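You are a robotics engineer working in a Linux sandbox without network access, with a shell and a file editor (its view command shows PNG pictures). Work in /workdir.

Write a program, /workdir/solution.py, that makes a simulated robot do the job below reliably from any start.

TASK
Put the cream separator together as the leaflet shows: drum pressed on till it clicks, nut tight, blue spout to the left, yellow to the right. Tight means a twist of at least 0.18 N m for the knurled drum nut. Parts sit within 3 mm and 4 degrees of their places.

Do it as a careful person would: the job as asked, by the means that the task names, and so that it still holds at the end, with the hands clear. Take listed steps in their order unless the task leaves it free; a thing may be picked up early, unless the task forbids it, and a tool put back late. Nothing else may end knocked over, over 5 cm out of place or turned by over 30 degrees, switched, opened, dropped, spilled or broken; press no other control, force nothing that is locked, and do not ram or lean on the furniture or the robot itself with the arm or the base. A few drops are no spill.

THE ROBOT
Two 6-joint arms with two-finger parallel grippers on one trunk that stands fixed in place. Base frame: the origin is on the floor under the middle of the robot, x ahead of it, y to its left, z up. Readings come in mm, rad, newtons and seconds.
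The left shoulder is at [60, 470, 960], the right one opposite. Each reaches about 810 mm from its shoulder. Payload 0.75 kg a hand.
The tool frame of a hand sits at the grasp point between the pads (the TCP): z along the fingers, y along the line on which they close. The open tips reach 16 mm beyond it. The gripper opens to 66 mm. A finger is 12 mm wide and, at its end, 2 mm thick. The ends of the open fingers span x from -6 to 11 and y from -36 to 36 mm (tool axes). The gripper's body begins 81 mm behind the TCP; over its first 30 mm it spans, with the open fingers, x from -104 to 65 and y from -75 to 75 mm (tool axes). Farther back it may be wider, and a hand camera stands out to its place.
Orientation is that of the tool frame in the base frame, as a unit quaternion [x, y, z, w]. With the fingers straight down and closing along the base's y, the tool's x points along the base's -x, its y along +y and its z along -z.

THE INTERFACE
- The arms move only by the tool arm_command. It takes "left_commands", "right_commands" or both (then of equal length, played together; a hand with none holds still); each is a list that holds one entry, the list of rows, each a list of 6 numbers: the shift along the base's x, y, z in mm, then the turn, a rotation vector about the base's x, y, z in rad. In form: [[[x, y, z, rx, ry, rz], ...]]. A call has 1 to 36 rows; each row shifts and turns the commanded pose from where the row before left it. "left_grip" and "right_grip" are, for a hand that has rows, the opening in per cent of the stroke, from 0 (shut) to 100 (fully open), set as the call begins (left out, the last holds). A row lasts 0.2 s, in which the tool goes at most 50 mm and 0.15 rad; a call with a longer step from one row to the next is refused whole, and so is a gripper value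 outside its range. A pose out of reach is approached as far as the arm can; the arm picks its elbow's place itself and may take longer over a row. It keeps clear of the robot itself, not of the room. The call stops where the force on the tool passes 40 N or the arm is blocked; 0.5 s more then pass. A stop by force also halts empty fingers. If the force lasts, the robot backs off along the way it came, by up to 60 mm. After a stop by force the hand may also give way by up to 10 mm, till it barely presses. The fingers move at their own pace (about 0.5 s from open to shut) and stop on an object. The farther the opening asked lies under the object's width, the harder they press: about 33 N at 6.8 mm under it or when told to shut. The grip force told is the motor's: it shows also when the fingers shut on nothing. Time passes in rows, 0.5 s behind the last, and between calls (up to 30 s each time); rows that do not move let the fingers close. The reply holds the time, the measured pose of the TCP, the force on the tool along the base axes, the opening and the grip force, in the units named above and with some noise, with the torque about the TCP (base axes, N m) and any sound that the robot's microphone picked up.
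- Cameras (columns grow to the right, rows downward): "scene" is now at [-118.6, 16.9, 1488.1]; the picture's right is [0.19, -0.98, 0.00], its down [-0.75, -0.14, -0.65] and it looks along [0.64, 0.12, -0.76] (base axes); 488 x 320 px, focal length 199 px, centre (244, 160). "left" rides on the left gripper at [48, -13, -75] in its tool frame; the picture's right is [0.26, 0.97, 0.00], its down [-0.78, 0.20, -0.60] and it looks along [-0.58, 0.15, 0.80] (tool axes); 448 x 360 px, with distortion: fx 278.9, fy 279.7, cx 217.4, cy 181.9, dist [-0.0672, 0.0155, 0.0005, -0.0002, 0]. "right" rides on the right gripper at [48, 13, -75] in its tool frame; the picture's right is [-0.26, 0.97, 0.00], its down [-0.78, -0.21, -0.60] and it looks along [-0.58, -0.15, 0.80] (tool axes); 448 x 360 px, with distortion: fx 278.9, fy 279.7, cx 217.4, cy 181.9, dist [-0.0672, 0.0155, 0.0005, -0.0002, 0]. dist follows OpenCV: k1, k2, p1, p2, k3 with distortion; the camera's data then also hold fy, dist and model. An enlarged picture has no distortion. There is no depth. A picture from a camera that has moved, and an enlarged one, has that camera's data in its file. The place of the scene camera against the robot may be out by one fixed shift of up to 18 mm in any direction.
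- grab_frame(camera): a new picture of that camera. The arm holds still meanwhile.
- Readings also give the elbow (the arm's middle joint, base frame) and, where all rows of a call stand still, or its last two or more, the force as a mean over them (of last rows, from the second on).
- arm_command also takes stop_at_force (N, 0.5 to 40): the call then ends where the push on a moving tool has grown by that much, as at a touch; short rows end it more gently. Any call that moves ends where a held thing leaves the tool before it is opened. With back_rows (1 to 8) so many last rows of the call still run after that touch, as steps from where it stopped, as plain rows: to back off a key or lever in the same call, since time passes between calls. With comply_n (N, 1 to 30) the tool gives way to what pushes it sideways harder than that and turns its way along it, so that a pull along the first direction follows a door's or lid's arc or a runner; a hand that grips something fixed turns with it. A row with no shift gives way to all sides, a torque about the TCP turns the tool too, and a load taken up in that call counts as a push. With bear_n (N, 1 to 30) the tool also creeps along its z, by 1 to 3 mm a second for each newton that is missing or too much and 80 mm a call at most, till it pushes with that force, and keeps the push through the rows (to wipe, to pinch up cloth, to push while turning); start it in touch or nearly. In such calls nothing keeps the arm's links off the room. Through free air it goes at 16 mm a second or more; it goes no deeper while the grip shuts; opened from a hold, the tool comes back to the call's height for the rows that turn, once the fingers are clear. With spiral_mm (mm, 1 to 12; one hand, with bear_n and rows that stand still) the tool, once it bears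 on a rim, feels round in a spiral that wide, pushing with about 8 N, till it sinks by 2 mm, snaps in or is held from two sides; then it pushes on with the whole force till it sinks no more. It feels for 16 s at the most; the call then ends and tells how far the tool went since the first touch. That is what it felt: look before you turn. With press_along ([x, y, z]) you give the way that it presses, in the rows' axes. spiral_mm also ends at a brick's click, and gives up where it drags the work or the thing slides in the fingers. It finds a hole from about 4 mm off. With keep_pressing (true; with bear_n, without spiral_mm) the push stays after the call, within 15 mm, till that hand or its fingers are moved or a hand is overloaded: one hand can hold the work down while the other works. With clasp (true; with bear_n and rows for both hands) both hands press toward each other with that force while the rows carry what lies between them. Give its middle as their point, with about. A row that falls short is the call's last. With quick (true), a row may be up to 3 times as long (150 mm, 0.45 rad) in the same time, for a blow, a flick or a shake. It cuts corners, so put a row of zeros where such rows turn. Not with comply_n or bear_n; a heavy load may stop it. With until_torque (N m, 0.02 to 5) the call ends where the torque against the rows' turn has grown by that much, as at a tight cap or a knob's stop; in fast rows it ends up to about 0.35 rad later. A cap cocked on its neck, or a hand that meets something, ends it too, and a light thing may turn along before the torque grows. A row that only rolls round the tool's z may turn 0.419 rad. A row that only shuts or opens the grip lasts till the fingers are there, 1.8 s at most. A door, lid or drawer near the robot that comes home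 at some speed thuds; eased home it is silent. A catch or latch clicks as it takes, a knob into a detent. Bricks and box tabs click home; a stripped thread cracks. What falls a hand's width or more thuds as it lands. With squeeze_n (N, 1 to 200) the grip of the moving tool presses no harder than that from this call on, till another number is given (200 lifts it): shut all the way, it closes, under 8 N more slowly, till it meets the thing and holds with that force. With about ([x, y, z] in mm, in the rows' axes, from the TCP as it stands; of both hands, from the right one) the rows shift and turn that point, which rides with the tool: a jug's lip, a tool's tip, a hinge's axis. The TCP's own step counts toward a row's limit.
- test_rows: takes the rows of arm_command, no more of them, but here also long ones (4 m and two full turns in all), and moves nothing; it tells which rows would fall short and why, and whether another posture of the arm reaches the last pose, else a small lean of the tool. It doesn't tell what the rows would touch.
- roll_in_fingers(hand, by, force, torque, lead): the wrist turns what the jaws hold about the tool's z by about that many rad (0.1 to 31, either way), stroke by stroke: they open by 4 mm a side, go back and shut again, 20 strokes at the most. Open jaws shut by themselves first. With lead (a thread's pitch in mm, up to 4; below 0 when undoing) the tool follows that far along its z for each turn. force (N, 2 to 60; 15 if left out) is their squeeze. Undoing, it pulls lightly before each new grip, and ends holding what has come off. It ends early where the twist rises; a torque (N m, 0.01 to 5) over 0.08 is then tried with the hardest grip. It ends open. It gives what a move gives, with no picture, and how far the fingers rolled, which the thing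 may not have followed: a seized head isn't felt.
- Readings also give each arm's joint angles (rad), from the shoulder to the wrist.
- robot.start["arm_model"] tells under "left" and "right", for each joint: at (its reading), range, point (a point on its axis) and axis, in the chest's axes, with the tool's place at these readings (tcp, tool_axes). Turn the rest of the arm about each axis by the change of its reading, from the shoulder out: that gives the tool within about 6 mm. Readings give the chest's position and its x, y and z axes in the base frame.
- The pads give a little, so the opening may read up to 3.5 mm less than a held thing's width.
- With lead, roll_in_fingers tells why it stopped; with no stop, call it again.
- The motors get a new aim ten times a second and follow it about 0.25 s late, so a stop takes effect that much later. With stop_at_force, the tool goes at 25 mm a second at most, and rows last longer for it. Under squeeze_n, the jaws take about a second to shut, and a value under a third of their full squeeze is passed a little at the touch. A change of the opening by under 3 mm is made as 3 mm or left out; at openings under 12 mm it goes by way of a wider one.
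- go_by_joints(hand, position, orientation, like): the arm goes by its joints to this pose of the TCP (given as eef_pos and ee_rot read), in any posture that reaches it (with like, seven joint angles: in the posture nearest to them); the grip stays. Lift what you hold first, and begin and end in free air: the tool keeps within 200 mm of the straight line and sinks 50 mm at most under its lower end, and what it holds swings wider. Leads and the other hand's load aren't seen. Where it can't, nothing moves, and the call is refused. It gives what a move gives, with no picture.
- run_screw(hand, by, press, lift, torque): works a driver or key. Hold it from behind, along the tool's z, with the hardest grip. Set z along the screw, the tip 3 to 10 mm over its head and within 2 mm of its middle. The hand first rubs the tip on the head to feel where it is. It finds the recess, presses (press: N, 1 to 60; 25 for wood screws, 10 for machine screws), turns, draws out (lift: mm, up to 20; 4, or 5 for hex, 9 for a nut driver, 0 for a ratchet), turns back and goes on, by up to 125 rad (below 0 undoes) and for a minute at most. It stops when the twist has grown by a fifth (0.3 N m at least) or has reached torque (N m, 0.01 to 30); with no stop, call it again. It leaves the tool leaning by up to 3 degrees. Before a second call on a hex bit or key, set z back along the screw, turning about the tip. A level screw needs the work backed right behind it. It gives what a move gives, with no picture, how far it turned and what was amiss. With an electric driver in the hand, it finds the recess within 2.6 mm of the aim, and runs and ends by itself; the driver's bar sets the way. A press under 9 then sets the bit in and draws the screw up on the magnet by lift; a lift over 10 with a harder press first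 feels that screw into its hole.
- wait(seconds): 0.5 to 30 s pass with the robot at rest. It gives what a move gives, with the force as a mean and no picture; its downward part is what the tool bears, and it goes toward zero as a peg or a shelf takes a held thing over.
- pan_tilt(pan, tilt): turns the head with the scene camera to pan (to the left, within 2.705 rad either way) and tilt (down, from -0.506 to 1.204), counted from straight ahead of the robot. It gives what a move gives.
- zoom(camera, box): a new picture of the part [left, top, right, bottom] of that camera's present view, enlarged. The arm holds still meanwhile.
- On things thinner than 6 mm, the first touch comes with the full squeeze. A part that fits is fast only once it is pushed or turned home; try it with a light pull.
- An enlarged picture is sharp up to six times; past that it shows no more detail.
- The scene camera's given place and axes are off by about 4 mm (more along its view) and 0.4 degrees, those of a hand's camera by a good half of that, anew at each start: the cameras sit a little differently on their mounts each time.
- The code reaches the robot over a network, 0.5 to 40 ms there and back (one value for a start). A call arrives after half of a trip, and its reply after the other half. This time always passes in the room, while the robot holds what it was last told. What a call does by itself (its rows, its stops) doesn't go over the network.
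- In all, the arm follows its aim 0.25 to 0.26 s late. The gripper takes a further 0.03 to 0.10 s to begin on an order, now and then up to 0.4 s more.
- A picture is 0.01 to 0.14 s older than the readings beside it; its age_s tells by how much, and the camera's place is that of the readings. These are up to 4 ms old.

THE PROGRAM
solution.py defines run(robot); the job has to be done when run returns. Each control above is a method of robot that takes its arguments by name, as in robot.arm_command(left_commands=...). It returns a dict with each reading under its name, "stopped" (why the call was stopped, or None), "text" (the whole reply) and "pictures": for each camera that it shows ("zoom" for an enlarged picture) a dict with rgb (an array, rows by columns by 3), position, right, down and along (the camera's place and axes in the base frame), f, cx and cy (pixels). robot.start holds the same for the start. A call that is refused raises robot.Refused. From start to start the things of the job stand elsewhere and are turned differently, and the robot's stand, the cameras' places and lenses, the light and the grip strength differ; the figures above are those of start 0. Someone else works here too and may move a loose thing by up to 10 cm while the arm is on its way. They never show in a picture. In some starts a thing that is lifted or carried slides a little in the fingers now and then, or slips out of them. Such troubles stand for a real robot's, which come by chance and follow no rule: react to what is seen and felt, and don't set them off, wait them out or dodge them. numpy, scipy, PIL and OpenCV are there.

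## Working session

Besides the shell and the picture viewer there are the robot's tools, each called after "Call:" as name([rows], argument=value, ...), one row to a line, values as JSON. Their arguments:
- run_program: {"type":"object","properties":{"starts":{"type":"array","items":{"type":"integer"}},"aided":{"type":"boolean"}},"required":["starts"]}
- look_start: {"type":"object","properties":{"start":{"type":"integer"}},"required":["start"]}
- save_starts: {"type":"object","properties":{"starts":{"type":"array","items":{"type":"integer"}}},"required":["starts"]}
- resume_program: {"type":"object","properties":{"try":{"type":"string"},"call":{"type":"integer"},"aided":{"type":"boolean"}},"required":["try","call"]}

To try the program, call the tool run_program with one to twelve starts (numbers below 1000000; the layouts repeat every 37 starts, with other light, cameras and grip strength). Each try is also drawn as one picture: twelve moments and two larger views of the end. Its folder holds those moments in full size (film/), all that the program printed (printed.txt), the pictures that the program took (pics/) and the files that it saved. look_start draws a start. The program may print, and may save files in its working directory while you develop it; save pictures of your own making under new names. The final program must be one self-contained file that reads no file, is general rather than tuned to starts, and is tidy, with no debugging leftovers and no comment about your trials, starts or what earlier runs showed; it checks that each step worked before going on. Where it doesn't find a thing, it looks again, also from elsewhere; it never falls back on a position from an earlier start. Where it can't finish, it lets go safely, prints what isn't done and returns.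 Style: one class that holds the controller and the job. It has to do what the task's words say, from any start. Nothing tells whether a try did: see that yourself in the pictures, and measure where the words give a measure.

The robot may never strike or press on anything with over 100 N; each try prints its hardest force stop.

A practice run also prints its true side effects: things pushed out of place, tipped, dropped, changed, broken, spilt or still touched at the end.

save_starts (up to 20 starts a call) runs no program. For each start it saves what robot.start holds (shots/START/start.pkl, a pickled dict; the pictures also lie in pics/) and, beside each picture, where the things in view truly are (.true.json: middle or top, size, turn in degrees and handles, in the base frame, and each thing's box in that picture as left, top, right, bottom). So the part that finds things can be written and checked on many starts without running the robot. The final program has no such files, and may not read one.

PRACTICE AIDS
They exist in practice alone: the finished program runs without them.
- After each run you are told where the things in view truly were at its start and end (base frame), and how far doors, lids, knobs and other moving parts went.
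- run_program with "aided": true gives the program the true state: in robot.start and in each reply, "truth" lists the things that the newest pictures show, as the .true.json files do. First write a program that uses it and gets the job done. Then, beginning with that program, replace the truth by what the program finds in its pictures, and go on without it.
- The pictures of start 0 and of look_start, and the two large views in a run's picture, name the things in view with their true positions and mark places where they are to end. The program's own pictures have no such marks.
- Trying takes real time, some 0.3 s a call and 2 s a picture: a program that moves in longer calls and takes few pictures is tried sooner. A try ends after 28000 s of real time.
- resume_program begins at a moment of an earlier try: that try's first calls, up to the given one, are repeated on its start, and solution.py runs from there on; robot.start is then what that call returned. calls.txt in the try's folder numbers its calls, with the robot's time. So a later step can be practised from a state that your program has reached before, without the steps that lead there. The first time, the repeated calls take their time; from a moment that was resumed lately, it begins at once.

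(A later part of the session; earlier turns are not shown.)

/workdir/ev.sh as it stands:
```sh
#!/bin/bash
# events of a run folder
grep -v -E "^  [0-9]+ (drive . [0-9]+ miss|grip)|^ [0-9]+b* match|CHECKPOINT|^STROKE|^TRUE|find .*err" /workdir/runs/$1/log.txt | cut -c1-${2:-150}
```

```bash
cd /workdir; for r in 029_start22 029_start34 029_start9 032_start57; do echo == $r; grep -n "" runs/$r/log.txt | sed -n '/CHECKPOINT sto/,$p' | grep -E "push|match stopper|TRANSFER|TRUE|heard|LOWER" | cut -c1-210 | tail -22; done; cat runs/032_start39/*.txt | head -0; ls runs/032_start39 | head -30
```

```text
== 029_start22
783:  787 drive l 2 miss [-0.7 -0.2 -0.7|-0.1 0.2 0.0] F [-4  4  0] w40.9 {'push': 0, 'learn': False}
789:TRANSFER float True [0.3  0.43 0.13 0.  ]
790:TRUE float [  0.   -1.  179.5] yaw 126.0 tilt 0 foot [180. 203.] motor [481.0, 9.0, 820.0] -122.0
817:  831 drive l 2 miss [0.2 0.0 0.1|0.3 -0.0 -0.3] F [ 1 -2  6] w2.3 {'push': 4, 'learn': False}
823:TRANSFER bowl True [0.25 0.48 0.12 0.  ]
824:TRUE bowl [  1.   0. 200.] yaw -83.0 tilt 0 foot [200. 284.] motor [481.0, 9.0, 820.0] -122.0
830: 0851 match stopper q0.77/0.70 L:sto77/23,sto70/78 (-12.1 225.8 -0.1 tilt 0.5 0.2 yaw 39.9) err[-0.7  1.   0. ] tt0
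832: 0853 match stopper q0.95/0.69 L:sto95/24,sto69/70 (-11.8 226.0 0.2 tilt 0.5 0.2 yaw 39.9) err[-0.4  1.2  0.3] tt0
834: 0855 match stopper q0.96/0.63 L:sto96/28,sto63/84 (-11.3 226.4 0.2 tilt 0.3 0.2 yaw 40.1) err[-0.1  1.6  0.3] tt0
841: 0862 match stopper q0.97/0.65 L:sto97/28,sto65/24 (-10.3 227.5 12.9 tilt -0.3 -0.5 yaw 40.7) err[ 1.4  2.  -0.1] tt0
847: 0870 match stopper q0.72/0.51 S:nut9,sto75/72,sto82/16 L:sto82/28,sto43/24 R:nut7,sto68/114,sto40/30 (-1.3 -3.3 247.3 tilt 0.1 0.7 yaw 89.9) err[-0.2  0.4 -0.6] tt1
848: 0870b match stopper q0.74/0.45 S:nut6,sto75/74,sto79/18 L:sto85/28,sto26/26 R:nut10,sto71/114,sto40/29 (-0.8 -3.4 247.0 tilt 0.3 0.8 yaw 87.9) err[ 0.5  0.4 -0.9] tt1
850: 0874 match stopper q0.65/0.55 S:nut3,sto74/72,sto66/18 L:sto84/28,sto43/25 R:nut7,sto55/113,sto60/30 (-1.6 -1.0 248.6 tilt 0.1 0.2 yaw 90.0) err[-0.5  1.2 -0.3] tt0
854: 0880 match stopper q0.70/0.61 S:nut8,blu31,sto72/70,sto73/18 L:sto83/29,sto46/23 R:nut6,sto65/105,sto65/34 (-0.7 -0.1 232.6 tilt -0.2 0.1 yaw 89.9) err[-0.9  1.   0.7] tt0
855:  881 drive l 3 miss [0.5 0.5 5.1|-0.8 -0.2 0.2] F [ 4 -2 12] w10.8 {'push': 4, 'learn': False}
856: 0884 match stopper q0.69/0.61 S:nut5,blu25,sto74/62,sto71/16 L:sto75/28,sto47/24 R:nut9,sto64/87,sto65/35 (0.7 -0.0 219.0 tilt -0.0 0.4 yaw 90.2) err[-0.4  0.3  0.1] tt0
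857:  885 drive l 1 miss [0.3 0.1 1.3|-0.4 -0.0 0.2] F [ 2 -2 12] w10.8 {'push': 9, 'learn': False}
858: 0888 match stopper q0.72/0.57 S:nut6,blu25,sto71/58,sto69/16 L:sto76/28,sto34/24 R:nut8,sto72/72,sto66/37 (0.5 -0.1 215.4 tilt 0.1 0.3 yaw 90.2) err[-0.4  0.2  0.5] tt0
864: 0896 match stopper q0.70/0.68 S:nut7,blu25,sto67/60,sto66/40 L:sto84/24,sto64/80 R:nut12,sto67/70,sto71/84 (0.9 -0.0 215.8 tilt -0.4 -0.0 yaw 88.7) err[-0.5  1.   0.9] tt0
865:TRANSFER stopper True [0.94 1.84 0.43 0.  ]
866:TRUE stopper [  1.   -1.  214.9] yaw 89.0 tilt 0 foot [215. 319.] motor [481.0, 9.0, 820.0] -122.0
873: 0908 match stopper q0.71/0.67 S:nut9,blu28,sto71/60,sto67/40 L: (-0.6 -0.1 215.9 tilt 0.7 0.0 yaw 88.7) err[-1.   0.9  1. ] tt0
== 029_start34
601:TRANSFER float True [1.14 0.02 0.04 0.  ]
602:TRUE float [ -1.   -1.  179.5] yaw -142.0 tilt 0 foot [180. 203.] motor [530.0, -100.0, 820.0] -131.0
621:  691 drive l 2 miss [-1.0 0.4 -0.5|0.1 0.1 -0.3] F [-1  1  4] w2.9 {'push': 4, 'learn': False}
626:TRANSFER bowl True 
627:TRUE bowl [-157.  146.    0.] yaw -128.0 tilt 0 foot [ 0. 84.] motor [530.0, -100.0, 820.0] -131.0
646:  723 drive r 2 miss [-1.2 -0.7 -0.6|-0.2 -0.1 0.3] F [ 3  2 10] w2.5 {'push': 4, 'learn': False}
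656:TRANSFER bowl True [0.44 0.11 0.02 0.  ]
657:TRUE bowl [ -1.   0. 200.] yaw -106.0 tilt 0 foot [200. 284.] motor [530.0, -100.0, 820.0] -131.0
663: 0746 match stopper q0.89/0.75 R:sto89/28,sto75/88 (-158.6 -35.6 -0.5 tilt 0.2 -0.3 yaw 119.1) err[-0.4  0.2 -0.4] tt0
665: 0748 match stopper q0.90/0.77 R:sto90/32,sto77/92 (-159.1 -35.2 -0.2 tilt 0.2 -0.2 yaw 118.9) err[-0.9  0.7 -0.1] tt0
667: 0750 match stopper q0.97/0.80 R:sto97/31,sto80/82 (-159.2 -35.1 -0.1 tilt 0.1 -0.1 yaw 118.7) err[-1.1  0.9 -0. ] tt0
675: 0758 match stopper q0.98/0.52 R:sto98/29,sto52/22 (-160.3 -32.5 13.1 tilt 1.1 -1.2 yaw 119.4) err[-1.3  2.3 -0.8] tt1
676: 0758b match stopper q0.96/0.64 R:sto96/27,sto64/23 (-159.0 -35.7 14.6 tilt -0.0 1.7 yaw 116.9) err[-1.   1.9  0.7] tt1
683: 0768 match stopper q0.66/0.66 S:sto69/80,sto59/20 L:sto56/100,sto74/32 R:sto88/31,sto61/22 (1.5 1.7 232.8 tilt -0.5 -1.3 yaw -90.7) err[ 1.   0.5 -0.1] tt2
687: 0774 match stopper q0.67/0.66 S:sto68/81,sto64/21 L:sto63/99,sto74/32 R:sto80/28,sto58/22 (1.0 -0.9 232.4 tilt -0.4 0.3 yaw -90.1) err[ 0.6  0.4 -0.5] tt0
689: 0778 match stopper q0.65/0.66 S:sto70/81,sto60/21 L:sto56/99,sto74/32 R:sto81/31,sto59/22 (0.4 -0.4 231.6 tilt -0.2 0.1 yaw -90.1) err[ 1.2  0.8 -0.3] tt0
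690:  779 drive r 3 miss [1.0 0.0 0.8|0.2 0.1 0.1] F [ 6  2 10] w10.8 {'push': 4, 'learn': False}
691: 0782 match stopper q0.76/0.61 S:sto68/75,sto59/24 L:sto80/45,sto72/35 R:sto88/30,sto44/22 (-0.4 0.6 215.0 tilt 0.4 -0.3 yaw -89.7) err[1.  0.4 0.1] tt1
695: 0788 match stopper q0.74/0.66 S:sto67/76,sto59/50 L:sto76/50,sto75/84 R:sto88/31,sto61/86 (-0.5 0.6 215.2 tilt 0.2 -0.2 yaw -89.9) err[0.6 0.4 0.3] tt0
696:TRANSFER stopper True [0.35 1.18 0.29 0.  ]
697:TRUE stopper [ -1.    0.  214.9] yaw -90.0 tilt 0 foot [215. 319.] motor [530.0, -100.0, 820.0] -131.0
703: 0799 match stopper q0.74/0.59 S:sto74/75,sto59/50 L: (-2.4 0.7 215.3 tilt 1.5 -0.5 yaw -89.9) err[-0.   0.3  0.4] tt0
== 029_start9
638: 0711 match stopper q0.89/0.36 L:sto89/21,sto36/54 (50.3 196.2 -0.5 tilt 0.2 0.1 yaw 123.8) err[-0.6  0.3 -0.4] tt0
639: 0711b match stopper q0.86/0.47 L:sto86/21,sto47/54 (49.5 196.1 -0.1 tilt 0.4 0.6 yaw 126.7) err[-1.1  0.6 -0. ] tt0
641: 0713 match stopper q0.74/0.44 L:sto74/23,sto44/58 (49.9 196.3 -0.2 tilt 0.2 -0.0 yaw 123.8) err[-1.   0.3 -0.1] tt0
642: 0713b match stopper q0.78/0.55 L:sto78/24,sto55/61 (50.0 196.5 -0.2 tilt -0.2 0.1 yaw 125.9) err[-1.2  0.5 -0.1] tt0
644: 0715 match stopper q0.91/0.67 L:sto91/25,sto67/66 (50.6 196.1 -0.4 tilt -0.1 -0.3 yaw 125.3) err[-0.5 -0.2 -0.3] tt0
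652: 0723 match stopper q0.86/0.77 L:sto86/28,sto77/20 (49.0 196.6 28.2 tilt 0.8 -0.9 yaw 124.9) err[-1.3  0.8  0.2] tt0
658: 0731 match stopper q0.64/0.62 S:cha33,sto73/85,sto74/22 L:sto69/27,sto74/20 R:sto54/100,sto50/39 (2.0 -1.4 231.1 tilt 0.1 0.7 yaw 90.5) err[ 1.1  0.3 -0.8] tt1
660: 0735 match stopper q0.64/0.65 S:cha35,sto69/87,sto61/23 L:sto67/27,sto82/20 R:sto59/100,sto59/37 (0.4 -0.3 231.5 tilt 0.2 0.2 yaw 90.0) err[ 0.7 -0.2 -0.4] tt0
661:  736 drive l 3 miss [1.2 0.6 3.2|-0.6 0.3 0.3] F [ 6 -3 10] w10.9 {'push': 4, 'learn': False}
662: 0739 match stopper q0.73/0.62 S:cha33,sto72/79,sto52/24 L:sto69/27,sto77/20 R:sto74/58,sto60/41 (1.2 -0.9 217.5 tilt 0.2 0.7 yaw 90.2) err[ 0.4 -0.2 -0.4] tt0
663:  740 drive l 1 miss [0.6 -0.2 0.2|0.0 0.1 0.2] F [-6  5  7] w10.9 {'push': 9, 'learn': False}
664: 0743 match stopper q0.74/0.56 S:cha41,sto71/83,sto52/24 L:sto77/27,sto66/20 R:sto77/50,sto54/41 (0.9 -0.4 214.4 tilt 0.1 0.1 yaw 90.3) err[ 0.9 -0.4 -0.5] tt0
668: 0749 match stopper q0.76/0.68 S:cha47,sto72/84,sto62/45 L:sto75/61 R:sto81/50,sto65/82 (0.4 -0.3 214.5 tilt 0.2 -0.0 yaw 89.8) err[ 0.6 -0.3 -0.4] tt0
669:TRANSFER stopper True [0.13 0.53 0.24 0.  ]
670:TRUE stopper [  0.    0.  214.9] yaw -91.0 tilt 0 foot [215. 319.] motor [526.0, -54.0, 820.0] -116.0
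677: 0761 match stopper q0.73/0.64 S:sto73/84,sto64/52 L: (-0.9 0.0 214.8 tilt 1.1 -0.2 yaw 89.8) err[ 0.1 -0.1 -0.1] tt0
== 032_start57
1536: 1700 match stopper q0.65/0.66 S:bow29,sto66/52 L:bow13,sto58/98,sto69/31 R:bow3,sto86/28,sto64/57 (1.9 1.5 221.3 tilt -0.6 -0.2 yaw 89.6) err[ 3.4  2.3 -0.6] tt1
1537:  1701 drive r 2 miss [1.2 0.5 6.1|0.5 -0.7 -0.2] F [ 5  5 12] w43.7 {'push': 9, 'learn': False}
1538: 1704 match stopper q0.66/0.65 S:bow25,sto65/50 L:bow12,sto61/96,sto70/32 R:bow3,sto87/28,sto61/57 (2.2 1.6 220.1 tilt -0.4 -0.3 yaw 89.2) err[ 3.9  2.3 -0.8] tt1
1539: 1704 LOWER False
1543: 1710 match stopper q0.59/0.68 S:bow19,sto65/60 L:bow4,sto51/115,sto68/32 R:bow0,sto79/28,sto68/57 (-0.2 0.7 230.8 tilt -0.1 -0.0 yaw 89.4) err[ 3.7  1.7 -0.1] tt0
1544:  1711 drive r 3 miss [0.7 0.0 3.8|0.1 -0.4 0.0] F [2 2 6] w43.7 {'push': 4, 'learn': False}
1545: 1714 match stopper q0.63/0.67 S:sto61/50 L:sto59/96,sto56/31 R:sto79/28,sto73/57 (-0.0 0.8 218.1 tilt 0.7 -0.1 yaw 89.5) err[4.6 1.7 0.2] tt0
1546:  1715 drive r 1 miss [0.2 0.1 3.9|0.3 -0.3 -0.0] F [ 6  6 10] w43.7 {'push': 9, 'learn': False}
1547: 1718 match stopper q0.67/0.75 S:sto64/49 L:sto63/95,sto67/33 R:sto87/28,sto80/56 (-0.3 0.8 218.0 tilt 0.3 -0.1 yaw 89.3) err[4.  1.7 0.1] tt0
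1548: 1718 LOWER False
1551: 1723 match stopper q0.59/0.73 S:cha50,bow10,sto56/58 L:bow7,sto54/114,sto68/32 R:bow0,sto83/28,sto75/57 (0.0 0.4 230.6 tilt 0.1 -0.2 yaw 89.2) err[ 4.1  2.2 -0.3] tt0
1552:  1724 drive r 3 miss [1.7 0.4 5.9|0.1 -0.7 0.2] F [6 6 9] w43.7 {'push': 4, 'learn': False}
1553: 1727 match stopper q0.36/0.71 S:bow31,sto47/48 L:bow22,sto15/97,sto58/34 R:bow41,sto86/28,sto78/57 (2.4 0.3 220.2 tilt -0.4 0.4 yaw 89.8) err[6.1 1.7 0.3] tt1
1554: 1727b match stopper q0.61/0.69 S:bow31,sto59/48 L:bow22,sto56/99,sto68/33 R:bow42,sto84/27,sto69/55 (-0.9 0.5 220.2 tilt 1.6 0.1 yaw 91.6) err[4.5 1.6 0.3] tt1
1555:  1728 drive r 2 miss [0.4 0.3 5.6|0.2 -0.7 0.2] F [ 5  4 11] w43.7 {'push': 9, 'learn': False}
1556: 1731 match stopper q0.63/0.70 S:bow34,sto56/45 L:bow22,sto60/96,sto64/34 R:bow41,sto85/27,sto74/56 (-0.5 0.5 219.6 tilt 0.3 0.2 yaw 89.5) err[ 3.8  1.7 -0.3] tt1
1557: 1731 LOWER False
1561:  1734 drive r 3 miss [-0.9 0.1 -0.6|0.5 0.1 -0.0] F [-1 -2  1] w43.7 {'push': 3, 'learn': False}
1565: 1738 match stopper q0.00/0.24 S:boa6 R:mot21,sto0/17,sto24/70 (-209.6 47.5 21.2 tilt 18.1 -10.3 yaw 45.3) err[26.6  1.1  0.8] tt9
1566: 1738b match stopper q0.00/0.30 S:boa6 R:mot19,sto0/17,sto30/70 (-209.6 47.5 21.2 tilt 18.1 -10.3 yaw 45.3) err[26.6  1.1  0.8] tt9
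1567:TRANSFER stopper False 
1568:TRUE stopper [-220.    37.    16.9] yaw 42.0 tilt 9 foot [ 15. 123.] motor [613.0, -28.0, 820.0] -91.0
calls.txt
ck_blu494.pkl
ck_blu523.pkl
ck_bow700.pkl
ck_cha606.pkl
ck_con82.pkl
ck_cov124.pkl
ck_dru36.pkl
ck_flo658.pkl
ck_nut187.pkl
ck_sto739.pkl
ck_sto750.pkl
ck_tighten.pkl
ck_yel561.pkl
film
film.png
log.txt
ov
pics
printed.txt
rec.pkl
solution.py
```

```bash
cd /workdir; for r in 032_start42 032_start68; do echo == $r; ./ev.sh $r 170; done
```

```text
== 032_start42
 10 find leaflet 5.3 3s (238.1 -300.3 -7.3 tilt 30.2 -1.2 yaw -1.5) 
PLAN stopper None
PLAN stopper None
PLAN drum right w14 tilt 23->23 final True cost 0.3 0.1s
   !63 arm_command None heard: snap
 63 PRESS True
TRANSFER drum True [0.06 0.27 0.14 0.  ]
PLAN cone right w22 tilt 22->23 final True cost 0.6 0.1s
 82 APPROACH False
TRANSFER cone False 
 88 ASTRAY ['cone'] []
 95 ASTRAY ['cone'] []
PLAN cone right w22 tilt 22->23 final True cost 1.3 0.0s
   !105 arm_command stopped in row 3 (right hand): the held thing left the tool; the commanded pose is now the measured one stopped in row 3 (right hand): the held thing 
  105 drive r 2 FAILED miss [1.5 -1.0 -1.1|-0.4 -0.1 -0.3] F [-1 -1  1] w0.0 
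 105 PICK False
 105 PUT_BACK None
TRANSFER cone False 
 113 ASTRAY ['cone'] []
 120 ASTRAY ['cone'] []
PLAN cone right w22 tilt 30->30 final True cost 0.9 0.0s
TRANSFER cone True [0.23 0.42 0.27 0.  ]
PLAN cover right w35 tilt 23->23 final True cost 0.9 0.1s
TRANSFER cover True [0.16 0.34 0.19 0.  ]
PLAN nut right w29 tilt 23->23 final True cost 0.6 0.1s
TRANSFER nut True [0.21 0.11 0.55 0.  ]
HEADING -0.3
PLAN stopper None
PLAN stopper None
PLAN blue spout right w3 tilt 30->30 final True cost 3.8 0.0s
  route right False 0.1s
 515 TRAVEL False
  route right False 0.1s
 515 TRAVEL False
 515 BRING False
 517 PUT_BACK None
TRANSFER blue spout False 
PLAN blue spout right w3 tilt 30->30 final True cost 3.8 0.0s
   !539 arm_command stopped in row 5 (right hand): the held thing left the tool; the commanded pose is now the measured one stopped in row 5 (right hand): the held thing 
  539 drive r 13 FAILED miss [101.6 -132.0 -28.8|-7.7 0.3 -168.6] F [-7 -3 -1] w0.0 
 539 TRAVEL False
 539 BRING False
 539 PUT_BACK None
TRANSFER blue spout False 
 547 ASTRAY ['blue spout'] []
 554 ASTRAY ['blue spout'] []
PLAN blue spout right w3 tilt 30->30 final True cost 3.7 0.0s
  route right False 0.1s
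 564 TRAVEL False
  route right False 0.1s
 564 TRAVEL False
 564 BRING False
 566 PUT_BACK None
TRANSFER blue spout False 
PLAN blue spout right w3 tilt 23->23 final True cost 4.8 0.0s
TRANSFER blue spout True [0.71 0.2  0.14 0.  ]
PLAN yellow spout right w3 tilt 15->15 final True cost 1.6 0.1s
TRANSFER yellow spout True [0.13 0.18 0.28 0.21]
PLAN chamber right w3 tilt 23->23 final True cost 0.3 0.1s
TRANSFER chamber True [0.89 0.19 0.28 0.  ]
PLAN float left w43 tilt 0->0 final False cost 8.4 0.2s
TRANSFER float True 
PLAN float right w43 tilt 22->23 final True cost 0.3 0.0s
TRANSFER float True [1.58 0.02 0.29 0.  ]
PLAN bowl left w4 tilt 8->8 final False cost 8.4 0.3s
TRANSFER bowl True 
PLAN bowl right w4 tilt 23->23 final True cost 0.4 0.0s
TRANSFER bowl True [0.88 0.25 0.04 0.  ]
PLAN stopper None
END calls 869 real 1963s sim 1081s cpu 80s {'wait': (17, 14), 'arm_command': (476, 1732), 'pan_tilt': (1, 1), 'zoom': (314, 99), 'grab_frame': (61, 23)}
== 032_start68
 10 find leaflet 6.0 3s (159.5 -302.6 -6.9 tilt 30.2 -3.4 yaw -7.2) 
 10 find nut 0.0 1s  
 30 ASTRAY ['nut'] []
 36 ASTRAY ['nut'] []
 36 find nut 0.0 0s  
 38 find nut 0.0 0s  
PLAN stopper right w12 tilt 60->60 final True cost 12.0 2.5s
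PLAN drum right w14 tilt 30->30 final True cost 0.6 0.1s
   !84 arm_command None heard: snap
 84 PRESS True
TRANSFER drum True [0.29 0.58 0.12 0.  ]
PLAN cone right w22 tilt 30->30 final True cost 1.2 0.1s
TRANSFER cone True [0.42 0.59 0.34 0.  ]
PLAN cover left w35 tilt 38->38 final True cost 1.0 0.1s
TRANSFER cover True [0.76 0.41 0.28 0.  ]
PLAN nut None
END calls 199 real 264s sim 219s cpu 37s {'arm_command': (87, 172), 'zoom': (95, 28), 'wait': (3, 2), 'pan_tilt': (1, 1), 'grab_frame': (13, 6)}
```

```bash
cd /workdir; grep -n "" runs/032_start42/log.txt | sed -n '/CHECKPOINT blu56[0-9]\|CHECKPOINT blu57[0-9]/,$p' | grep -v "drive . [0-9]* miss.*w[0-9.]* $" | cut -c1-190 | head -120
```

```text
555:CHECKPOINT blu576 call 577
557: 0579 match blue spout q0.85 R:blu85/185 (48.1 -203.4 0.3 tilt -0.1 0.1 yaw 8.6) err[ 1.1 -0.1  0.5] tt0
559: 0581 match blue spout q0.81 R:blu81/145 (48.0 -203.5 0.3 tilt -0.0 0.3 yaw 8.5) err[ 1.  -0.2  0.6] tt0
561: 0583 match blue spout q0.75 R:blu75/96 (48.2 -203.4 0.4 tilt 0.0 0.4 yaw 8.5) err[ 1.2 -0.1  0.7] tt0
565:  587 grip r 0 -> 2.1 f28.8
567: 0589 match blue spout q0.85 R:blu85/86 (47.0 -206.7 12.8 tilt 0.1 0.7 yaw 6.1) err[3.3 0.5 1.3] tt0
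573: 0598 match blue spout q0.68/0.12 S:sto50,blu78/367,blu17/56 L:yel37,blu56/304,blu8/75 R:blu71/70 (2.2 1.0 130.1 tilt 0.1 0.3 yaw 179.4) err[-6.4  0.3 -0. ] tt1
574: 0598b match blue spout q0.69/0.06 S:sto42,cov50,blu78/366,blu11/56 L:yel38,blu58/308,blu3/83 R:blu77/75 (2.3 0.9 129.9 tilt 0.3 0.3 yaw 179.5) err[-6.2  0.2 -0.3] tt1
577: 0603 match blue spout q0.69/0.11 S:sto45,blu79/363,blu18/56 L:cov50,blu57/308,blu6/77 R:mot47,blu75/70 (0.0 0.1 129.8 tilt -0.1 0.1 yaw -179.9) err[-6.   0.4  0.8] tt0
578: 0603b match blue spout q0.69/0.09 S:sto43,cov47,blu79/363,blu16/56 L:cov48,blu57/308,blu5/83 R:mot47,blu75/72 (0.1 0.1 129.8 tilt -0.1 0.1 yaw -179.7) err[-6.2  0.4  0.8] tt0
579:  604 drive r 3 miss [-1.3 -0.7 0.2|0.1 0.0 -0.2] F [4 2 6] w1.8 {'push': 4, 'learn': False}
580: 0607 match blue spout q0.47/0.08 S:sto40,dru49,blu60/341,blu14/56 L:dru48,blu31/330,blu4/87 R:blu58/70 (-0.9 0.2 113.2 tilt 0.1 -0.2 yaw 179.5) err[-6.6  0.4 -0.7] tt2
581: 0607b match blue spout q0.67/0.09 S:sto45,dru49,blu78/344,blu19/56 L:blu53/312,blu3/88 R:mot49,blu75/70 (-1.3 0.4 113.9 tilt 1.5 -0.9 yaw -177.8) err[-8.4  0.4  0.6] tt2
582:  608 drive r 1 miss [0.8 0.6 0.6|0.3 -0.5 0.0] F [2 2 2] w1.8 {'learn': False}
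585:  611 grip r 22 -> 21.7 f0.2
587: 0615 match blue spout q0.70/0.08 S:sto40,blu76/354,blu20/56 L:dru35,blu62/323,blu0/88 R:blu73/127 (-0.3 -0.6 111.8 tilt -0.1 -0.0 yaw 179.9) err[-6.3 -0.4 -0.1] tt0
588: 0615b match blue spout q0.70/0.08 S:sto39,blu76/358,blu20/56 L:dru36,blu61/335,blu0/88 R:blu74/126 (-0.5 -0.5 111.8 tilt -0.1 -0.1 yaw 179.7) err[-6.3 -0.3 -0. ] tt0
589:TRANSFER blue spout True [0.71 0.2  0.14 0.  ]
590:TRUE blue spout [  0.4   0.1 112. ] yaw 172.0 tilt 0 foot [112. 144.] motor [564.0, -125.0, 820.0] -90.0
591:PLAN yellow spout right w3 tilt 15->15 final True cost 1.6 0.1s
592:CHECKPOINT yel621 call 622
594:  624 grip r 24 -> 24.8 f0.1
596: 0626 match yellow spout q0.85 R:yel85/167,yel77/15 (-167.5 -338.2 0.4 tilt -0.2 -0.1 yaw 133.1) err[-1.5 -0.7  0.5] tt0
598: 0628 match yellow spout q0.80 R:yel80/138,yel76/12 (-167.8 -337.9 0.5 tilt -0.0 -0.1 yaw 133.1) err[-1.7 -0.4  0.6] tt0
600: 0630 match yellow spout q0.73 R:yel73/101,yel75/11 (-168.0 -337.9 0.5 tilt 0.0 -0.0 yaw 133.0) err[-1.9 -0.4  0.6] tt0
603:  633 grip r 0 -> 2.4 f29.2
605: 0635 match yellow spout q0.86 R:yel86/106 (-167.4 -335.1 13.1 tilt -0.0 0.0 yaw 131.5) err[-1.7 -0.3  0.1] tt0
609: 0641 match yellow spout q0.72/0.86 S:blu24,yel84/269,yel86/32 L:mot50,yel65/377 R:dru43,yel70/123 (0.6 -1.2 170.8 tilt -0.4 0.5 yaw -1.5) err[-0.4  0.   0.1] tt0
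611: 0645 match yellow spout q0.77/0.87 S:blu24,yel83/270,yel87/33 L:dru31,blu0,yel74/409 R:dru47,cov10,yel76/101 (-0.1 0.3 152.3 tilt 0.1 -0.0 yaw -0.2) err[-0.2 -0.6  0.3] tt0
612:  646 drive r 2 miss [-0.3 0.8 -0.0|0.3 0.0 0.1] F [ 3  3 10] w2.4 {'push': 4, 'learn': False}
613: 0649 match yellow spout q0.72/0.90 S:dru45,blu22,yel84/243,yel90/33 L:dru11,blu0,yel66/380 R:dru21,yel66/88 (-0.6 0.7 138.5 tilt -0.1 -0.3 yaw -0.3) err[-0.7 -0.4  0.3] tt1
614:  650 drive r 1 miss [-0.1 0.3 0.5|0.0 -0.1 -0.2] F [-5 -3 -1] w2.4 {'learn': False}
615:  651 grip r 24 -> 24.1 f0.0
617: 0655 match yellow spout q0.77/0.80 S:dru40,blu23,yel83/312,yel81/45 L:dru9,blu0,yel72/399,yel78/22 R:dru27,cov47,yel75/126,yel78/14 (0.0 -0.1 137.8 tilt -0.2 0.2 yaw 0.1) err[ 0.  0. -0
618:TRANSFER yellow spout True [0.13 0.18 0.28 0.21]
619:TRUE yellow spout [ -0.  -0. 138.] yaw 0.0 tilt 0 foot [138. 170.] motor [564.0, -125.0, 820.0] -90.0
620:PLAN chamber right w3 tilt 23->23 final True cost 0.3 0.1s
621:CHECKPOINT cha661 call 662
624: 0665 match chamber q0.65 R:cha65/254 (-192.5 209.3 -0.1 tilt -0.1 -0.2) err[-1.5  0.2  0.1] tt0
626: 0667 match chamber q0.65 R:cha65/186 (-192.6 209.2 -0.0 tilt -0.1 -0.2) err[-1.6  0.1  0.1] tt0
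628: 0669 match chamber q0.64 R:cha64/138 (-192.7 209.3 -0.0 tilt -0.1 -0.2) err[-1.7  0.2  0.1] tt0
630:  671 grip r 0 -> 1.4 f28.6
632: 0673 match chamber q0.65 R:cha65/96 (-193.8 213.1 9.6 tilt 0.7 -0.5) err[-0.6 -0.1 -1.2] tt0
636: 0679 match chamber q0.62 S:sto45,blu20,cha81/83 L:mot49,cha56/232 R:blu0,cha59/95 (-1.3 -2.1 186.0 tilt -0.1 0.6) err[-0.3 -0.9 -0.9] tt1
638: 0683 match chamber q0.65 S:sto46,blu20,cha77/83 L:cha65/232 R:blu0,cha58/98 (-1.2 0.3 186.7 tilt -0.2 0.1) err[-0.3 -0.6 -0.1] tt0
643: 0690 match chamber q0.64 S:sto41,blu19,cha71/82 L:mot36,cha64/237 R:blu7,cha57/97 (0.1 -0.3 175.3 tilt 0.1 0.0) err[-0.9 -0.3  0.4] tt0
644:  691 drive r 2 miss [1.3 -0.9 -0.9|-0.2 0.0 -0.1] F [2 0 8] w1.4 {'push': 4, 'learn': False}
645: 0694 match chamber q0.64 S:sto41,blu20,cha85/46 L:mot17,yel48,cha64/203 R:cha53/85 (1.1 -0.7 163.7 tilt -0.2 0.4) err[-0.   0.4 -0.1] tt0
646:  695 drive r 1 miss [1.1 -0.6 -0.3|-0.1 -0.0 0.1] F [6 6 1] w1.4 {'learn': False}
648:  697 grip r 26 -> 26.2 f0.0
650: 0701 match chamber q0.69 S:mot47,sto40,blu20,cha86/188 L:mot16,cha64/375 R:mot24,hol48,blu1,cha61/243 (0.9 0.3 163.8 tilt -0.1 0.3) err[-1.2  0.4 -0. ] tt0
651:TRANSFER chamber True [0.89 0.19 0.28 0.  ]
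652:TRUE chamber [  2.   -0.  163.9] yaw 129.0 tilt 0 foot [164. 206.] motor [564.0, -125.0, 820.0] -90.0
653:PLAN float left w43 tilt 0->0 final False cost 8.4 0.2s
654:CHECKPOINT flo707 call 708
656:  710 grip l 57 -> 57.0 f0.0
658: 0712 match float q0.86 L:flo86/299 (-144.2 362.9 0.1 tilt -0.0 -0.1) err[-1.2  0.9  0.6] tt0
660: 0714 match float q0.87 L:flo87/307 (-144.2 362.8 0.1 tilt 0.0 -0.1) err[-1.2  0.8  0.7] tt0
662: 0716 match float q0.86 L:flo86/313 (-144.3 362.9 0.1 tilt 0.0 -0.0) err[-1.3  0.9  0.7] tt0
663:  717 grip l 0 -> 41.6 f29.1
665: 0719 match float q0.86 L:flo86/236 (-145.0 364.1 12.8 tilt 0.2 -0.2) err[-0.9  1.1  0.3] tt0
667: 0722 match float q0.87 S:flo86/49 L:flo87/229 (-164.5 178.8 13.4 tilt 0.2 -0.0) err[-0.4 -0.3 -0.1] tt0
668:  723 drive l 2 miss [-0.5 0.1 0.1|0.2 0.3 0.1] F [ 1 -3  8] w41.6 {'push': 4, 'learn': False}
669: 0725 match float q0.87 S:flo87/48 L:flo87/235 (-165.4 180.1 0.2 tilt 0.2 -0.0) err[-0.4  0.1  0.8] tt0
670:  726 grip l 57 -> 56.7 f0.1
672: 0729 match float q0.89 S:flo85/95 L:flo90/303 (-165.3 180.1 0.2 tilt 0.1 0.0) err[-0.3  0.1  0.7] tt0
673:TRANSFER float True 
674:TRUE float [-165.   180.    -0.5] yaw 108.0 tilt 0 foot [ 0. 23.] motor [564.0, -125.0, 820.0] -90.0
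675:PLAN float right w43 tilt 22->23 final True cost 0.3 0.0s
676:CHECKPOINT flo735 call 736
678:  738 grip r 57 -> 57.4 f0.1
680: 0740 match float q0.89 R:flo89/315 (-165.5 180.2 0.3 tilt 0.1 0.0) err[-0.5  0.2  0.8] tt0
682: 0742 match float q0.92 R:flo92/310 (-165.7 180.2 0.3 tilt 0.1 0.0) err[-0.6  0.2  0.9] tt0
684: 0744 match float q0.87 R:flo87/306 (-165.7 180.0 0.3 tilt 0.1 0.0) err[-0.7  0.   0.9] tt0
689:  749 grip r 0 -> 41.3 f29.0
691: 0751 match float q0.86 R:flo86/215 (-167.2 181.2 15.3 tilt 0.4 -0.4) err[-1.1  0.1  0.9] tt0
693:  753 grip l 66 -> 65.5 f0.1
697: 0759 match float q0.78 S:sto41,blu20,flo74/50 L:flo76/110 R:flo81/213 (-0.6 0.1 193.0 tilt -0.1 0.1) err[-0.6  0.1 -0.4] tt0
699: 0763 match float q0.72 S:sto41,blu21,flo74/51 L:flo80/110 R:flo67/213 (0.1 -0.5 193.1 tilt -0.3 -0.0) err[-0.9 -0.6 -0.4] tt0
700:  764 drive r 2 miss [-1.0 -0.1 -3.9|-0.2 0.4 -0.1] F [-5 -3 -1] w41.3 {'push': 0, 'learn': False}
701: 0767 match float q0.85 S:sto43,blu20,flo89/28 L:flo78/58 R:flo87/170 (-0.8 -0.4 180.2 tilt 0.6 0.4) err[-0.7 -0.4 -0.3] tt1
702:  768 drive r 1 miss [0.6 1.1 -1.6|0.1 0.1 0.1] F [ 7  4 -1] w41.3 {'learn': False}
709:  775 grip r 57 -> 57.4 f0.0
711: 0779 match float q0.88 S:sto45,blu21,flo88/84 L:flo88/153 R:flo88/268 (-0.2 -1.4 180.0 tilt -0.1 0.3) err[-0.2 -0.3  0.6] tt0
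712:TRANSFER float True [1.58 0.02 0.29 0.  ]
713:TRUE float [ -0.   -1.  179.5] yaw 78.0 tilt 0 foot [180. 203.] motor [564.0, -125.0, 820.0] -90.0
714:PLAN bowl left w4 tilt 8->8 final False cost 8.4 0.3s
715:CHECKPOINT bow785 call 786
717:  788 grip l 30 -> 29.7 f0.2
719: 0790 match bowl q0.80 L:bow80/211,sto1,sto29 (15.0 298.6 -0.1 tilt -0.2 0.1) err[-1.1  0.6 -0.1] tt0
721: 0792 match bowl q0.84 L:bow84/186,sto0,sto0 (15.0 298.3 -0.1 tilt -0.2 0.1) err[-1.1  0.4 -0.1] tt0
723: 0794 match bowl q0.81 L:bow81/154,sto3 (15.1 298.5 0.0 tilt -0.2 0.1) err[-1.   0.5  0. ] tt0
728:  799 grip l 0 -> 2.1 f28.9
730: 0801 match bowl q0.79 L:bow79/106 (14.5 295.5 2.5 tilt 1.1 0.3) err[-0.7 -0.3 -0.5] tt1
732: 0804 match bowl q0.75 S:bow85/63 L:bow69/106 (-140.6 151.9 12.3 tilt -0.2 -0.0) err[ 0.3  0.9 -0.7] tt1
733:  805 drive l 2 miss [-1.0 1.0 -0.8|0.3 0.1 0.2] F [-2  1  3] w2.1 {'push': 4, 'learn': False}
734: 0807 match bowl q0.76 S:bow84/63 L:bow71/107 (-141.5 151.8 -0.3 tilt -0.3 -0.3) err[ 0.3  0.5 -1.3] tt1
735:  808 grip l 30 -> 30.1 f0.1
737: 0811 match bowl q0.81 S:bow79/132 L:bow83/211 (-140.9 151.5 -1.8 tilt -0.5 0.2) err[ 0.7  0.6 -1.8] tt0
738:TRANSFER bowl True 
739:TRUE bowl [-142.  151.    0.] yaw -101.0 tilt 0 foot [ 0. 84.] motor [564.0, -125.0, 820.0] -90.0
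740:PLAN bowl right w4 tilt 23->23 final True cost 0.4 0.0s
741:CHECKPOINT bow817 call 818
743:  820 grip r 30 -> 30.4 f0.0
745: 0822 match bowl q0.77 R:bow77/179 (-140.7 152.0 -1.4 tilt -0.4 -0.1) err[ 1.   0.9 -1.4] tt0
747: 0824 match bowl q0.77 R:bow77/165 (-140.5 151.9 -1.2 tilt -0.3 -0.1) err[ 1.3  0.8 -1.2] tt0
749: 0826 match bowl q0.84 R:bow84/137 (-140.4 151.9 -1.1 tilt -0.3 -0.1) err[ 1.4  0.9 -1.1] tt0
753:  830 grip r 0 -> 2.4 f28.9
755: 0832 match bowl q0.72 R:bow72/87 (-136.6 155.3 9.3 tilt -1.0 0.8) err[ 0.7 -0.1 -0.7] tt2
757:  834 grip l 66 -> 66.1 f0.0
762: 0841 match bowl q0.67 S:sto45,blu22,bow74/213 L:cha40,bow60/235 R:mot15,bow71/83 (-3.0 -0.4 210.0 tilt 0.5 0.5) err[-0.6  0.  -0.1] tt1
766: 0847 match bowl q0.64 S:sto45,blu22,bow70/212 L:cha38,bow58/230 R:mot45,bow65/88 (1.2 -0.5 209.7 tilt 0.1 0.1) err[-0.7  0.5  0.7] tt0
767:  848 drive r 2 miss [0.2 -1.5 -0.4|-0.2 0.1 -0.2] F [1 1 8] w2.4 {'push': 4, 'learn': False}
768: 0851 match bowl q0.55 S:sto42,blu22,cha40,bow68/183 L:cha24,bow58/194 R:mot13,bow20/86 (1.2 -0.9 200.7 tilt -0.4 0.3) err[-1.1  0.3 -0.3] tt1
769: 0851b match bowl q0.68 S:sto42,blu23,cha37,bow74/181 L:cha22,bow62/195 R:mot33,bow69/86 (2.0 -0.8 200.8 tilt -0.8 0.3) err[-0.5  0.4 -0.2] tt1
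770:  852 drive r 1 miss [-0.7 -1.5 -0.0|-0.1 -0.1 0.1] F [-6 -5 -5] w2.4 {'learn': False}
775:  857 grip r 30 -> 30.4 f0.1
777: 0861 match bowl q0.72 S:sto42,blu23,cha48,bow80/260 L:cha24,bow59/252 R:bow79/183 (0.3 -0.8 199.7 tilt 0.0 -0.0) err[-0.7  0.1 -0.3] tt0
778:TRANSFER bowl True [0.88 0.25 0.04 0.  ]
779:TRUE bowl [  1.  -1. 200.] yaw -90.0 tilt 0 foot [200. 284.] motor [564.0, -125.0, 820.0] -90.0
```

```bash
cd /workdir; grep -n "" runs/032_start39/log.txt | sed -n '/CHECKPOINT cov124/,/TRUE cover/p' | cut -c1-190 | tail -32; grep -l "LOWER False" runs/*/log.txt; grep -B6 "LOWER False" runs/02[5-9]*/log.txt runs/032_start57/log.txt | grep -E "match|LOWER" | cut -c1-200 | head -40
```

```text
116:  139 grip l 0 -> 33.7 f26.8
117:  140 drive l 2 miss [0.5 1.5 -2.8|0.2 -0.1 -0.1] F [ 4 -8 -5] w33.7 
118: 0141 match cover q0.89 L:cov89/280 (-174.7 -158.3 11.7 tilt -0.0 0.1) err[-0.7 -0.2  0.7] tt0
119:  142 drive l 12 miss [0.5 -1.1 -1.2|-0.3 0.1 -0.2] F [ 0 -1  2] w33.7 
120:  143 grip r 66 -> 66.0 f0.0
121:  144 drive r 3 miss [-1.4 0.3 0.7|-0.1 -0.2 0.1] F [-7 -5 -3] w66.0 
122:  145 drive l 1 miss [-1.3 -1.8 -3.2|0.1 0.1 -0.1] F [ 2 -1 -3] w33.7 
123:  146 drive l 1 miss [-0.6 -0.7 -3.3|0.0 0.3 -0.0] F [ 2 -4 -2] w33.7 
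124:  147 drive l 1 miss [-0.5 -0.1 0.6|-0.3 0.0 -0.2] F [ 3 -4 -1] w33.7 
125: 0150 match cover q0.76 S:cov77/65 L:cov78/207 R:cov74/203 (-0.3 -0.7 187.0 tilt 0.0 0.0) err[-0.2 -0.7  1. ] tt0
126:  151 drive l 7 miss [-0.4 1.7 3.8|-0.1 -0.1 0.3] F [ 1 -1  1] w33.7 
127:  152 drive l 1 miss [-0.3 0.8 2.6|-0.1 -0.2 0.0] F [-4  4  0] w33.7 
128:  153 drive l 1 miss [-0.4 0.0 0.7|-0.2 -0.2 -0.2] F [-5  4  0] w33.7 
129: 0156 match cover q0.77 S:cov83/56 L:cov79/239 R:cov74/211 (-0.1 -0.0 139.2 tilt -0.2 0.3) err[-0.2  0.1  0.3] tt0
130:  157 drive l 3 miss [-0.8 0.9 2.8|0.1 -0.1 -0.0] F [-1  1  5] w33.7 {'push': 4, 'learn': False}
131: 0160 match cover q0.76 S:cov67/50 L:dru46,cov77/258 R:bow50,cov77/195 (-0.3 0.9 120.6 tilt -0.3 0.1) err[ 0.6 -0.1  0.6] tt0
132:  161 drive l 1 miss [-0.3 0.7 2.2|-0.1 -0.3 -0.0] F [-1  2  9] w33.7 {'push': 9, 'learn': False}
133: 0164 match cover q0.77 S:cov71/50 L:dru37,cov79/254 R:bow49,cov76/194 (0.0 0.7 120.3 tilt -0.4 0.1) err[-0.1 -0.2  0.3] tt0
134: 164 LOWER False
135:  165 drive l 1 miss [0.3 -0.3 -3.2|0.5 0.1 0.0] F [ 0  0 -3] w33.7 
136:  166 drive l 2 miss [-0.4 -1.2 -2.2|0.0 0.1 -0.3] F [ 0 -2 -4] w33.7 
137:  167 drive l 1 miss [0.4 0.3 -1.9|0.2 0.0 0.0] F [ 5 -6 -2] w33.7 
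138:  168 drive l 1 miss [0.3 0.1 -1.6|0.1 0.0 0.0] F [ 3 -3 -2] w33.7 
139: 0171 match cover q0.75 S:cov83/57 L:cov75/243 R:cov73/209 (0.4 -0.3 137.5 tilt -0.1 0.2) err[ 0.4 -0.2  0.6] tt0
140:  172 drive l 3 miss [-0.3 0.4 0.7|0.3 0.1 -0.1] F [ 0 -2  3] w33.7 {'push': 4, 'learn': False}
141: 0175 match cover q0.74 S:cov52/50 L:dru44,cov79/262 R:bow47,cov72/169 (-0.4 0.6 118.5 tilt -0.0 -0.2) err[ 0.5 -0.4  0.6] tt1
142:  176 drive l 1 miss [-0.2 0.3 0.9|-0.1 0.2 0.0] F [-1  1  0] w33.7 {'learn': False}
143:  177 grip l 53 -> 52.7 f0.1
144:  178 drive l 6 miss [0.1 -0.4 1.6|0.0 -0.1 -0.1] F [ 6 -6  0] w52.7 
145: 0181 match cover q0.71 S:cov58/96 L:sto33,dru44,cov81/267 R:cov65/258 (-0.2 0.1 118.4 tilt -0.4 0.2) err[-0.3  0.1  0.4] tt0
146:TRANSFER cover True [0.25 0.39 0.42 0.  ]
147:TRUE cover [  0.   0. 118.] yaw -103.0 tilt 0 foot [118. 162.] motor [515.0, -25.0, 820.0] -90.0
runs/027_start1/log.txt
runs/032_start39/log.txt
runs/032_start57/log.txt
runs/027_start1/log.txt- 0631 match float q0.79 S:flo72/42 L:flo79/116 R:flo81/240 (0.4 0.6 193.4 tilt 0.0 -0.0) err[ 0.4  0.6 -0.1] tt0
runs/027_start1/log.txt- 0635 match float q0.82 S:flo75/42 L:flo81/93 R:flo84/234 (1.2 1.0 189.5 tilt -0.2 -0.1) err[ 0.2 -0.   0. ] tt1
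runs/027_start1/log.txt: 635 LOWER False
runs/032_start57/log.txt- 1141 match stopper q0.70/0.94 S:sto44/15 L:sto67/96 R:sto96/27,sto94/40 (0.7 1.0 231.4 tilt 0.2 -0.1 yaw 89.8) err[-1.1 -0.1 -0.5] tt0
runs/032_start57/log.txt- 1145 match stopper q0.78/0.88 S: L:sto71/67,sto68/9 R:sto97/27,sto92/41 (-0.1 0.3 220.8 tilt 0.8 0.0 yaw 89.0) err[-1.4  0.3 -0.1] tt1
runs/032_start57/log.txt- 1149 match stopper q0.89/0.83 S: L:sto84/48,sto56/10 R:sto98/27,sto89/42 (0.6 1.0 216.2 tilt 0.2 0.2 yaw 89.3) err[-1.2  0.1  0.3] tt1
runs/032_start57/log.txt: 1149 LOWER False
runs/032_start57/log.txt- 1158 match stopper q0.42/0.90 S:yel46,bow10,sto15/8 L:bow0,sto29/96,sto75/9 R:bow0,sto97/27,sto93/40 (-0.2 0.4 229.8 tilt 0.1 0.3 yaw 89.4) err[-1.1  0.8 -0.1] tt1
runs/032_start57/log.txt- 1158b match stopper q0.42/0.92 S:yel46,bow10,sto16/8 L:bow0,sto28/95 R:bow0,sto98/27,sto92/44 (-2.3 0.1 229.4 tilt 1.3 0.6 yaw 90.9) err[-2.1  0.6 -0.5] tt1
runs/032_start57/log.txt- 1162 match stopper q0.84/0.84 S: L:sto77/53,sto56/10 R:sto98/27,sto91/40 (0.5 1.1 216.4 tilt 0.2 -0.4 yaw 89.1) err[-1.4  1.7 -0.5] tt0
runs/032_start57/log.txt- 1166 match stopper q0.87/0.81 S: L:sto81/50,sto34/10 R:sto98/27,sto93/40 (0.7 1.0 216.3 tilt 0.2 -0.4 yaw 89.2) err[-1.1  1.6  0.4] tt0
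runs/032_start57/log.txt: 1166 LOWER False
runs/032_start57/log.txt- 1173 match stopper q0.44/0.90 S:yel49,cha44,bow10 L:bow2,sto29/96 R:bow0,sto98/27,sto90/41 (-0.3 0.5 232.2 tilt 0.0 -0.1 yaw 89.4) err[-1.3  1.4  0.3] tt0
runs/032_start57/log.txt- 1173b match stopper q0.44/0.85 S:yel48,cha44,bow10 L:bow2,sto29/96,sto68/11 R:bow0,sto98/27,sto90/40 (-1.7 0.5 232.5 tilt 1.3 -0.1 yaw 90.2) err[-1.6  1.4  0.6] tt0
runs/032_start57/log.txt- 1177 match stopper q0.88/0.80 S: L:sto83/48,sto43/10 R:sto99/27,sto89/40 (0.5 0.9 216.4 tilt 0.1 -0.3 yaw 89.2) err[-0.4  1.7 -0.5] tt0
runs/032_start57/log.txt- 1181 match stopper q0.89/0.82 S: L:sto83/48,sto43/10 R:sto99/27,sto92/40 (0.7 1.0 216.4 tilt -0.1 -0.2 yaw 89.3) err[-0.4  1.8  0.5] tt0
runs/032_start57/log.txt: 1181 LOWER False
runs/032_start57/log.txt- 1222 match stopper q0.65/0.82 S:bow13,sto51/24 L:bow3,sto63/111 R:bow0,sto86/27,sto82/50 (-0.4 0.7 233.0 tilt 0.0 -0.2 yaw 89.2) err[-2.4  0.5 -0.9] tt0
runs/032_start57/log.txt- 1226 match stopper q0.73/0.77 S:sto49/16 L:sto74/91 R:sto83/27,sto77/52 (-0.1 0.9 217.8 tilt 0.7 0.3 yaw 89.7) err[-1.4  0.2 -0.1] tt2
runs/032_start57/log.txt- 1230 match stopper q0.66/0.80 S:sto40/14 L:sto64/91 R:sto85/27,sto80/51 (0.2 1.2 217.9 tilt 0.3 -0.2 yaw 89.4) err[-1.5 -0.  -0. ] tt1
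runs/032_start57/log.txt: 1230 LOWER False
runs/032_start57/log.txt- 1237 match stopper q0.64/0.81 S:cha44,bow12,sto40/20 L:bow6,sto62/109 R:bow0,sto93/26,sto81/52 (0.7 1.1 233.2 tilt -0.2 -0.3 yaw 89.5) err[-2.5  0.8 -0.7] tt0
runs/032_start57/log.txt- 1241 match stopper q0.70/0.85 S:sto37/13 L:sto68/89 R:sto92/27,sto85/51 (-0.1 1.2 217.9 tilt 1.0 0.0 yaw 89.3) err[-1.1  1.2 -0. ] tt2
runs/032_start57/log.txt- 1245 match stopper q0.72/0.86 S:sto58/11 L:sto66/90 R:sto96/27,sto86/57 (-0.1 1.2 217.9 tilt 0.0 -0.3 yaw 89.4) err[-1.   0.9 -0. ] tt0
runs/032_start57/log.txt: 1245 LOWER False
runs/032_start57/log.txt- 1250 match stopper q0.64/0.85 S:cha46,bow13,sto32/16 L:bow2,sto60/109 R:bow0,sto98/26,sto85/56 (-0.8 1.0 230.5 tilt 0.3 -0.1 yaw 89.5) err[-1.5  1.9 -0.4] tt1
runs/032_start57/log.txt- 1254 match stopper q0.68/0.89 S:bow33,sto39/12 L:bow25,sto64/92 R:bow40,sto92/27,sto89/54 (-0.8 1.1 219.8 tilt 0.3 -0.1 yaw 89.5) err[-1.4  2.  -0.1] tt1
runs/032_start57/log.txt- 1258 match stopper q0.69/0.85 S:bow35,sto36/11 L:bow25,sto65/91 R:bow40,sto96/26,sto85/57 (-0.7 1.0 219.6 tilt 0.3 -0.1 yaw 89.6) err[-1.4  1.  -0.3] tt1
runs/032_start57/log.txt: 1258 LOWER False
runs/032_start57/log.txt- 1294 match stopper q0.42/0.80 S:cha41,bow14,sto48/23 L:bow1,sto27/99,sto74/24 R:bow0,sto91/27,sto82/49 (-0.4 0.5 232.6 tilt -0.5 -0.4 yaw 89.4) err[-1.8  1.1 -1.3] tt0
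runs/032_start57/log.txt- 1294b match stopper q0.42/0.66 S:cha40,bow14,sto50/26 L:bow4,sto27/98,sto79/27 R:bow0,sto92/25,sto59/52 (-0.2 0.5 231.7 tilt 0.6 -0.6 yaw 92.0) err[-0.7  1.  -2.2] tt0
runs/032_start57/log.txt- 1298 match stopper q0.69/0.80 S:cha45,bow30,sto57/17 L:bow8,sto60/58,sto74/23 R:bow32,sto96/27,sto84/48 (0.2 0.9 220.1 tilt 0.1 -0.2 yaw 89.3) err[-1.7  1.7 -0.8] tt1
runs/032_start57/log.txt- 1302 match stopper q0.67/0.80 S:cha47,bow29,sto55/16 L:bow6,sto57/58,sto78/26 R:bow40,sto96/27,sto81/49 (0.1 1.0 220.0 tilt -0.3 0.1 yaw 89.6) err[-1.1  1.1  0.1] tt0
runs/032_start57/log.txt: 1302 LOWER False
runs/032_start57/log.txt- 1353 match stopper q0.41/0.79 S:yel39,bow24,sto52/48 L:bow14,sto22/96,sto65/20 R:bow22,sto87/28,sto84/55 (0.9 -0.1 219.5 tilt 0.5 0.4 yaw 89.4) err[ 0.3  2.3 -1.4] tt2
runs/032_start57/log.txt- 1353b match stopper q0.62/0.76 S:yel39,bow25,sto64/48 L:bow14,sto53/96,sto69/19 R:bow22,sto87/28,sto79/57 (-0.8 0.0 219.6 tilt 2.1 0.1 yaw 90.6) err[ 0.1  2.2 -1.3] tt2
runs/032_start57/log.txt- 1357 match stopper q0.43/0.71 S:bow26,sto58/44 L:bow15,sto24/95,sto73/18 R:bow24,sto82/29,sto71/54 (1.7 0.1 218.7 tilt 0.4 0.4 yaw 88.9) err[ 2.1  1.4 -1.2] tt2
runs/032_start57/log.txt- 1357b match stopper q0.62/0.75 S:bow27,sto66/44 L:bow16,sto53/94,sto76/21 R:bow30,sto88/27,sto74/55 (-0.2 -0.2 219.2 tilt 1.6 0.8 yaw 90.0) err[ 1.2  1.5 -0.7] tt2
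runs/032_start57/log.txt: 1357 LOWER False
runs/032_start57/log.txt- 1369 match stopper q0.31/0.76 S:cha48,bow24,sto39/42 L:bow11,sto10/95,sto70/18 R:bow22,sto90/27,sto78/56 (2.5 0.2 219.3 tilt -0.2 0.3 yaw 89.3) err[ 2.3  2.6 -0.6] tt2
```

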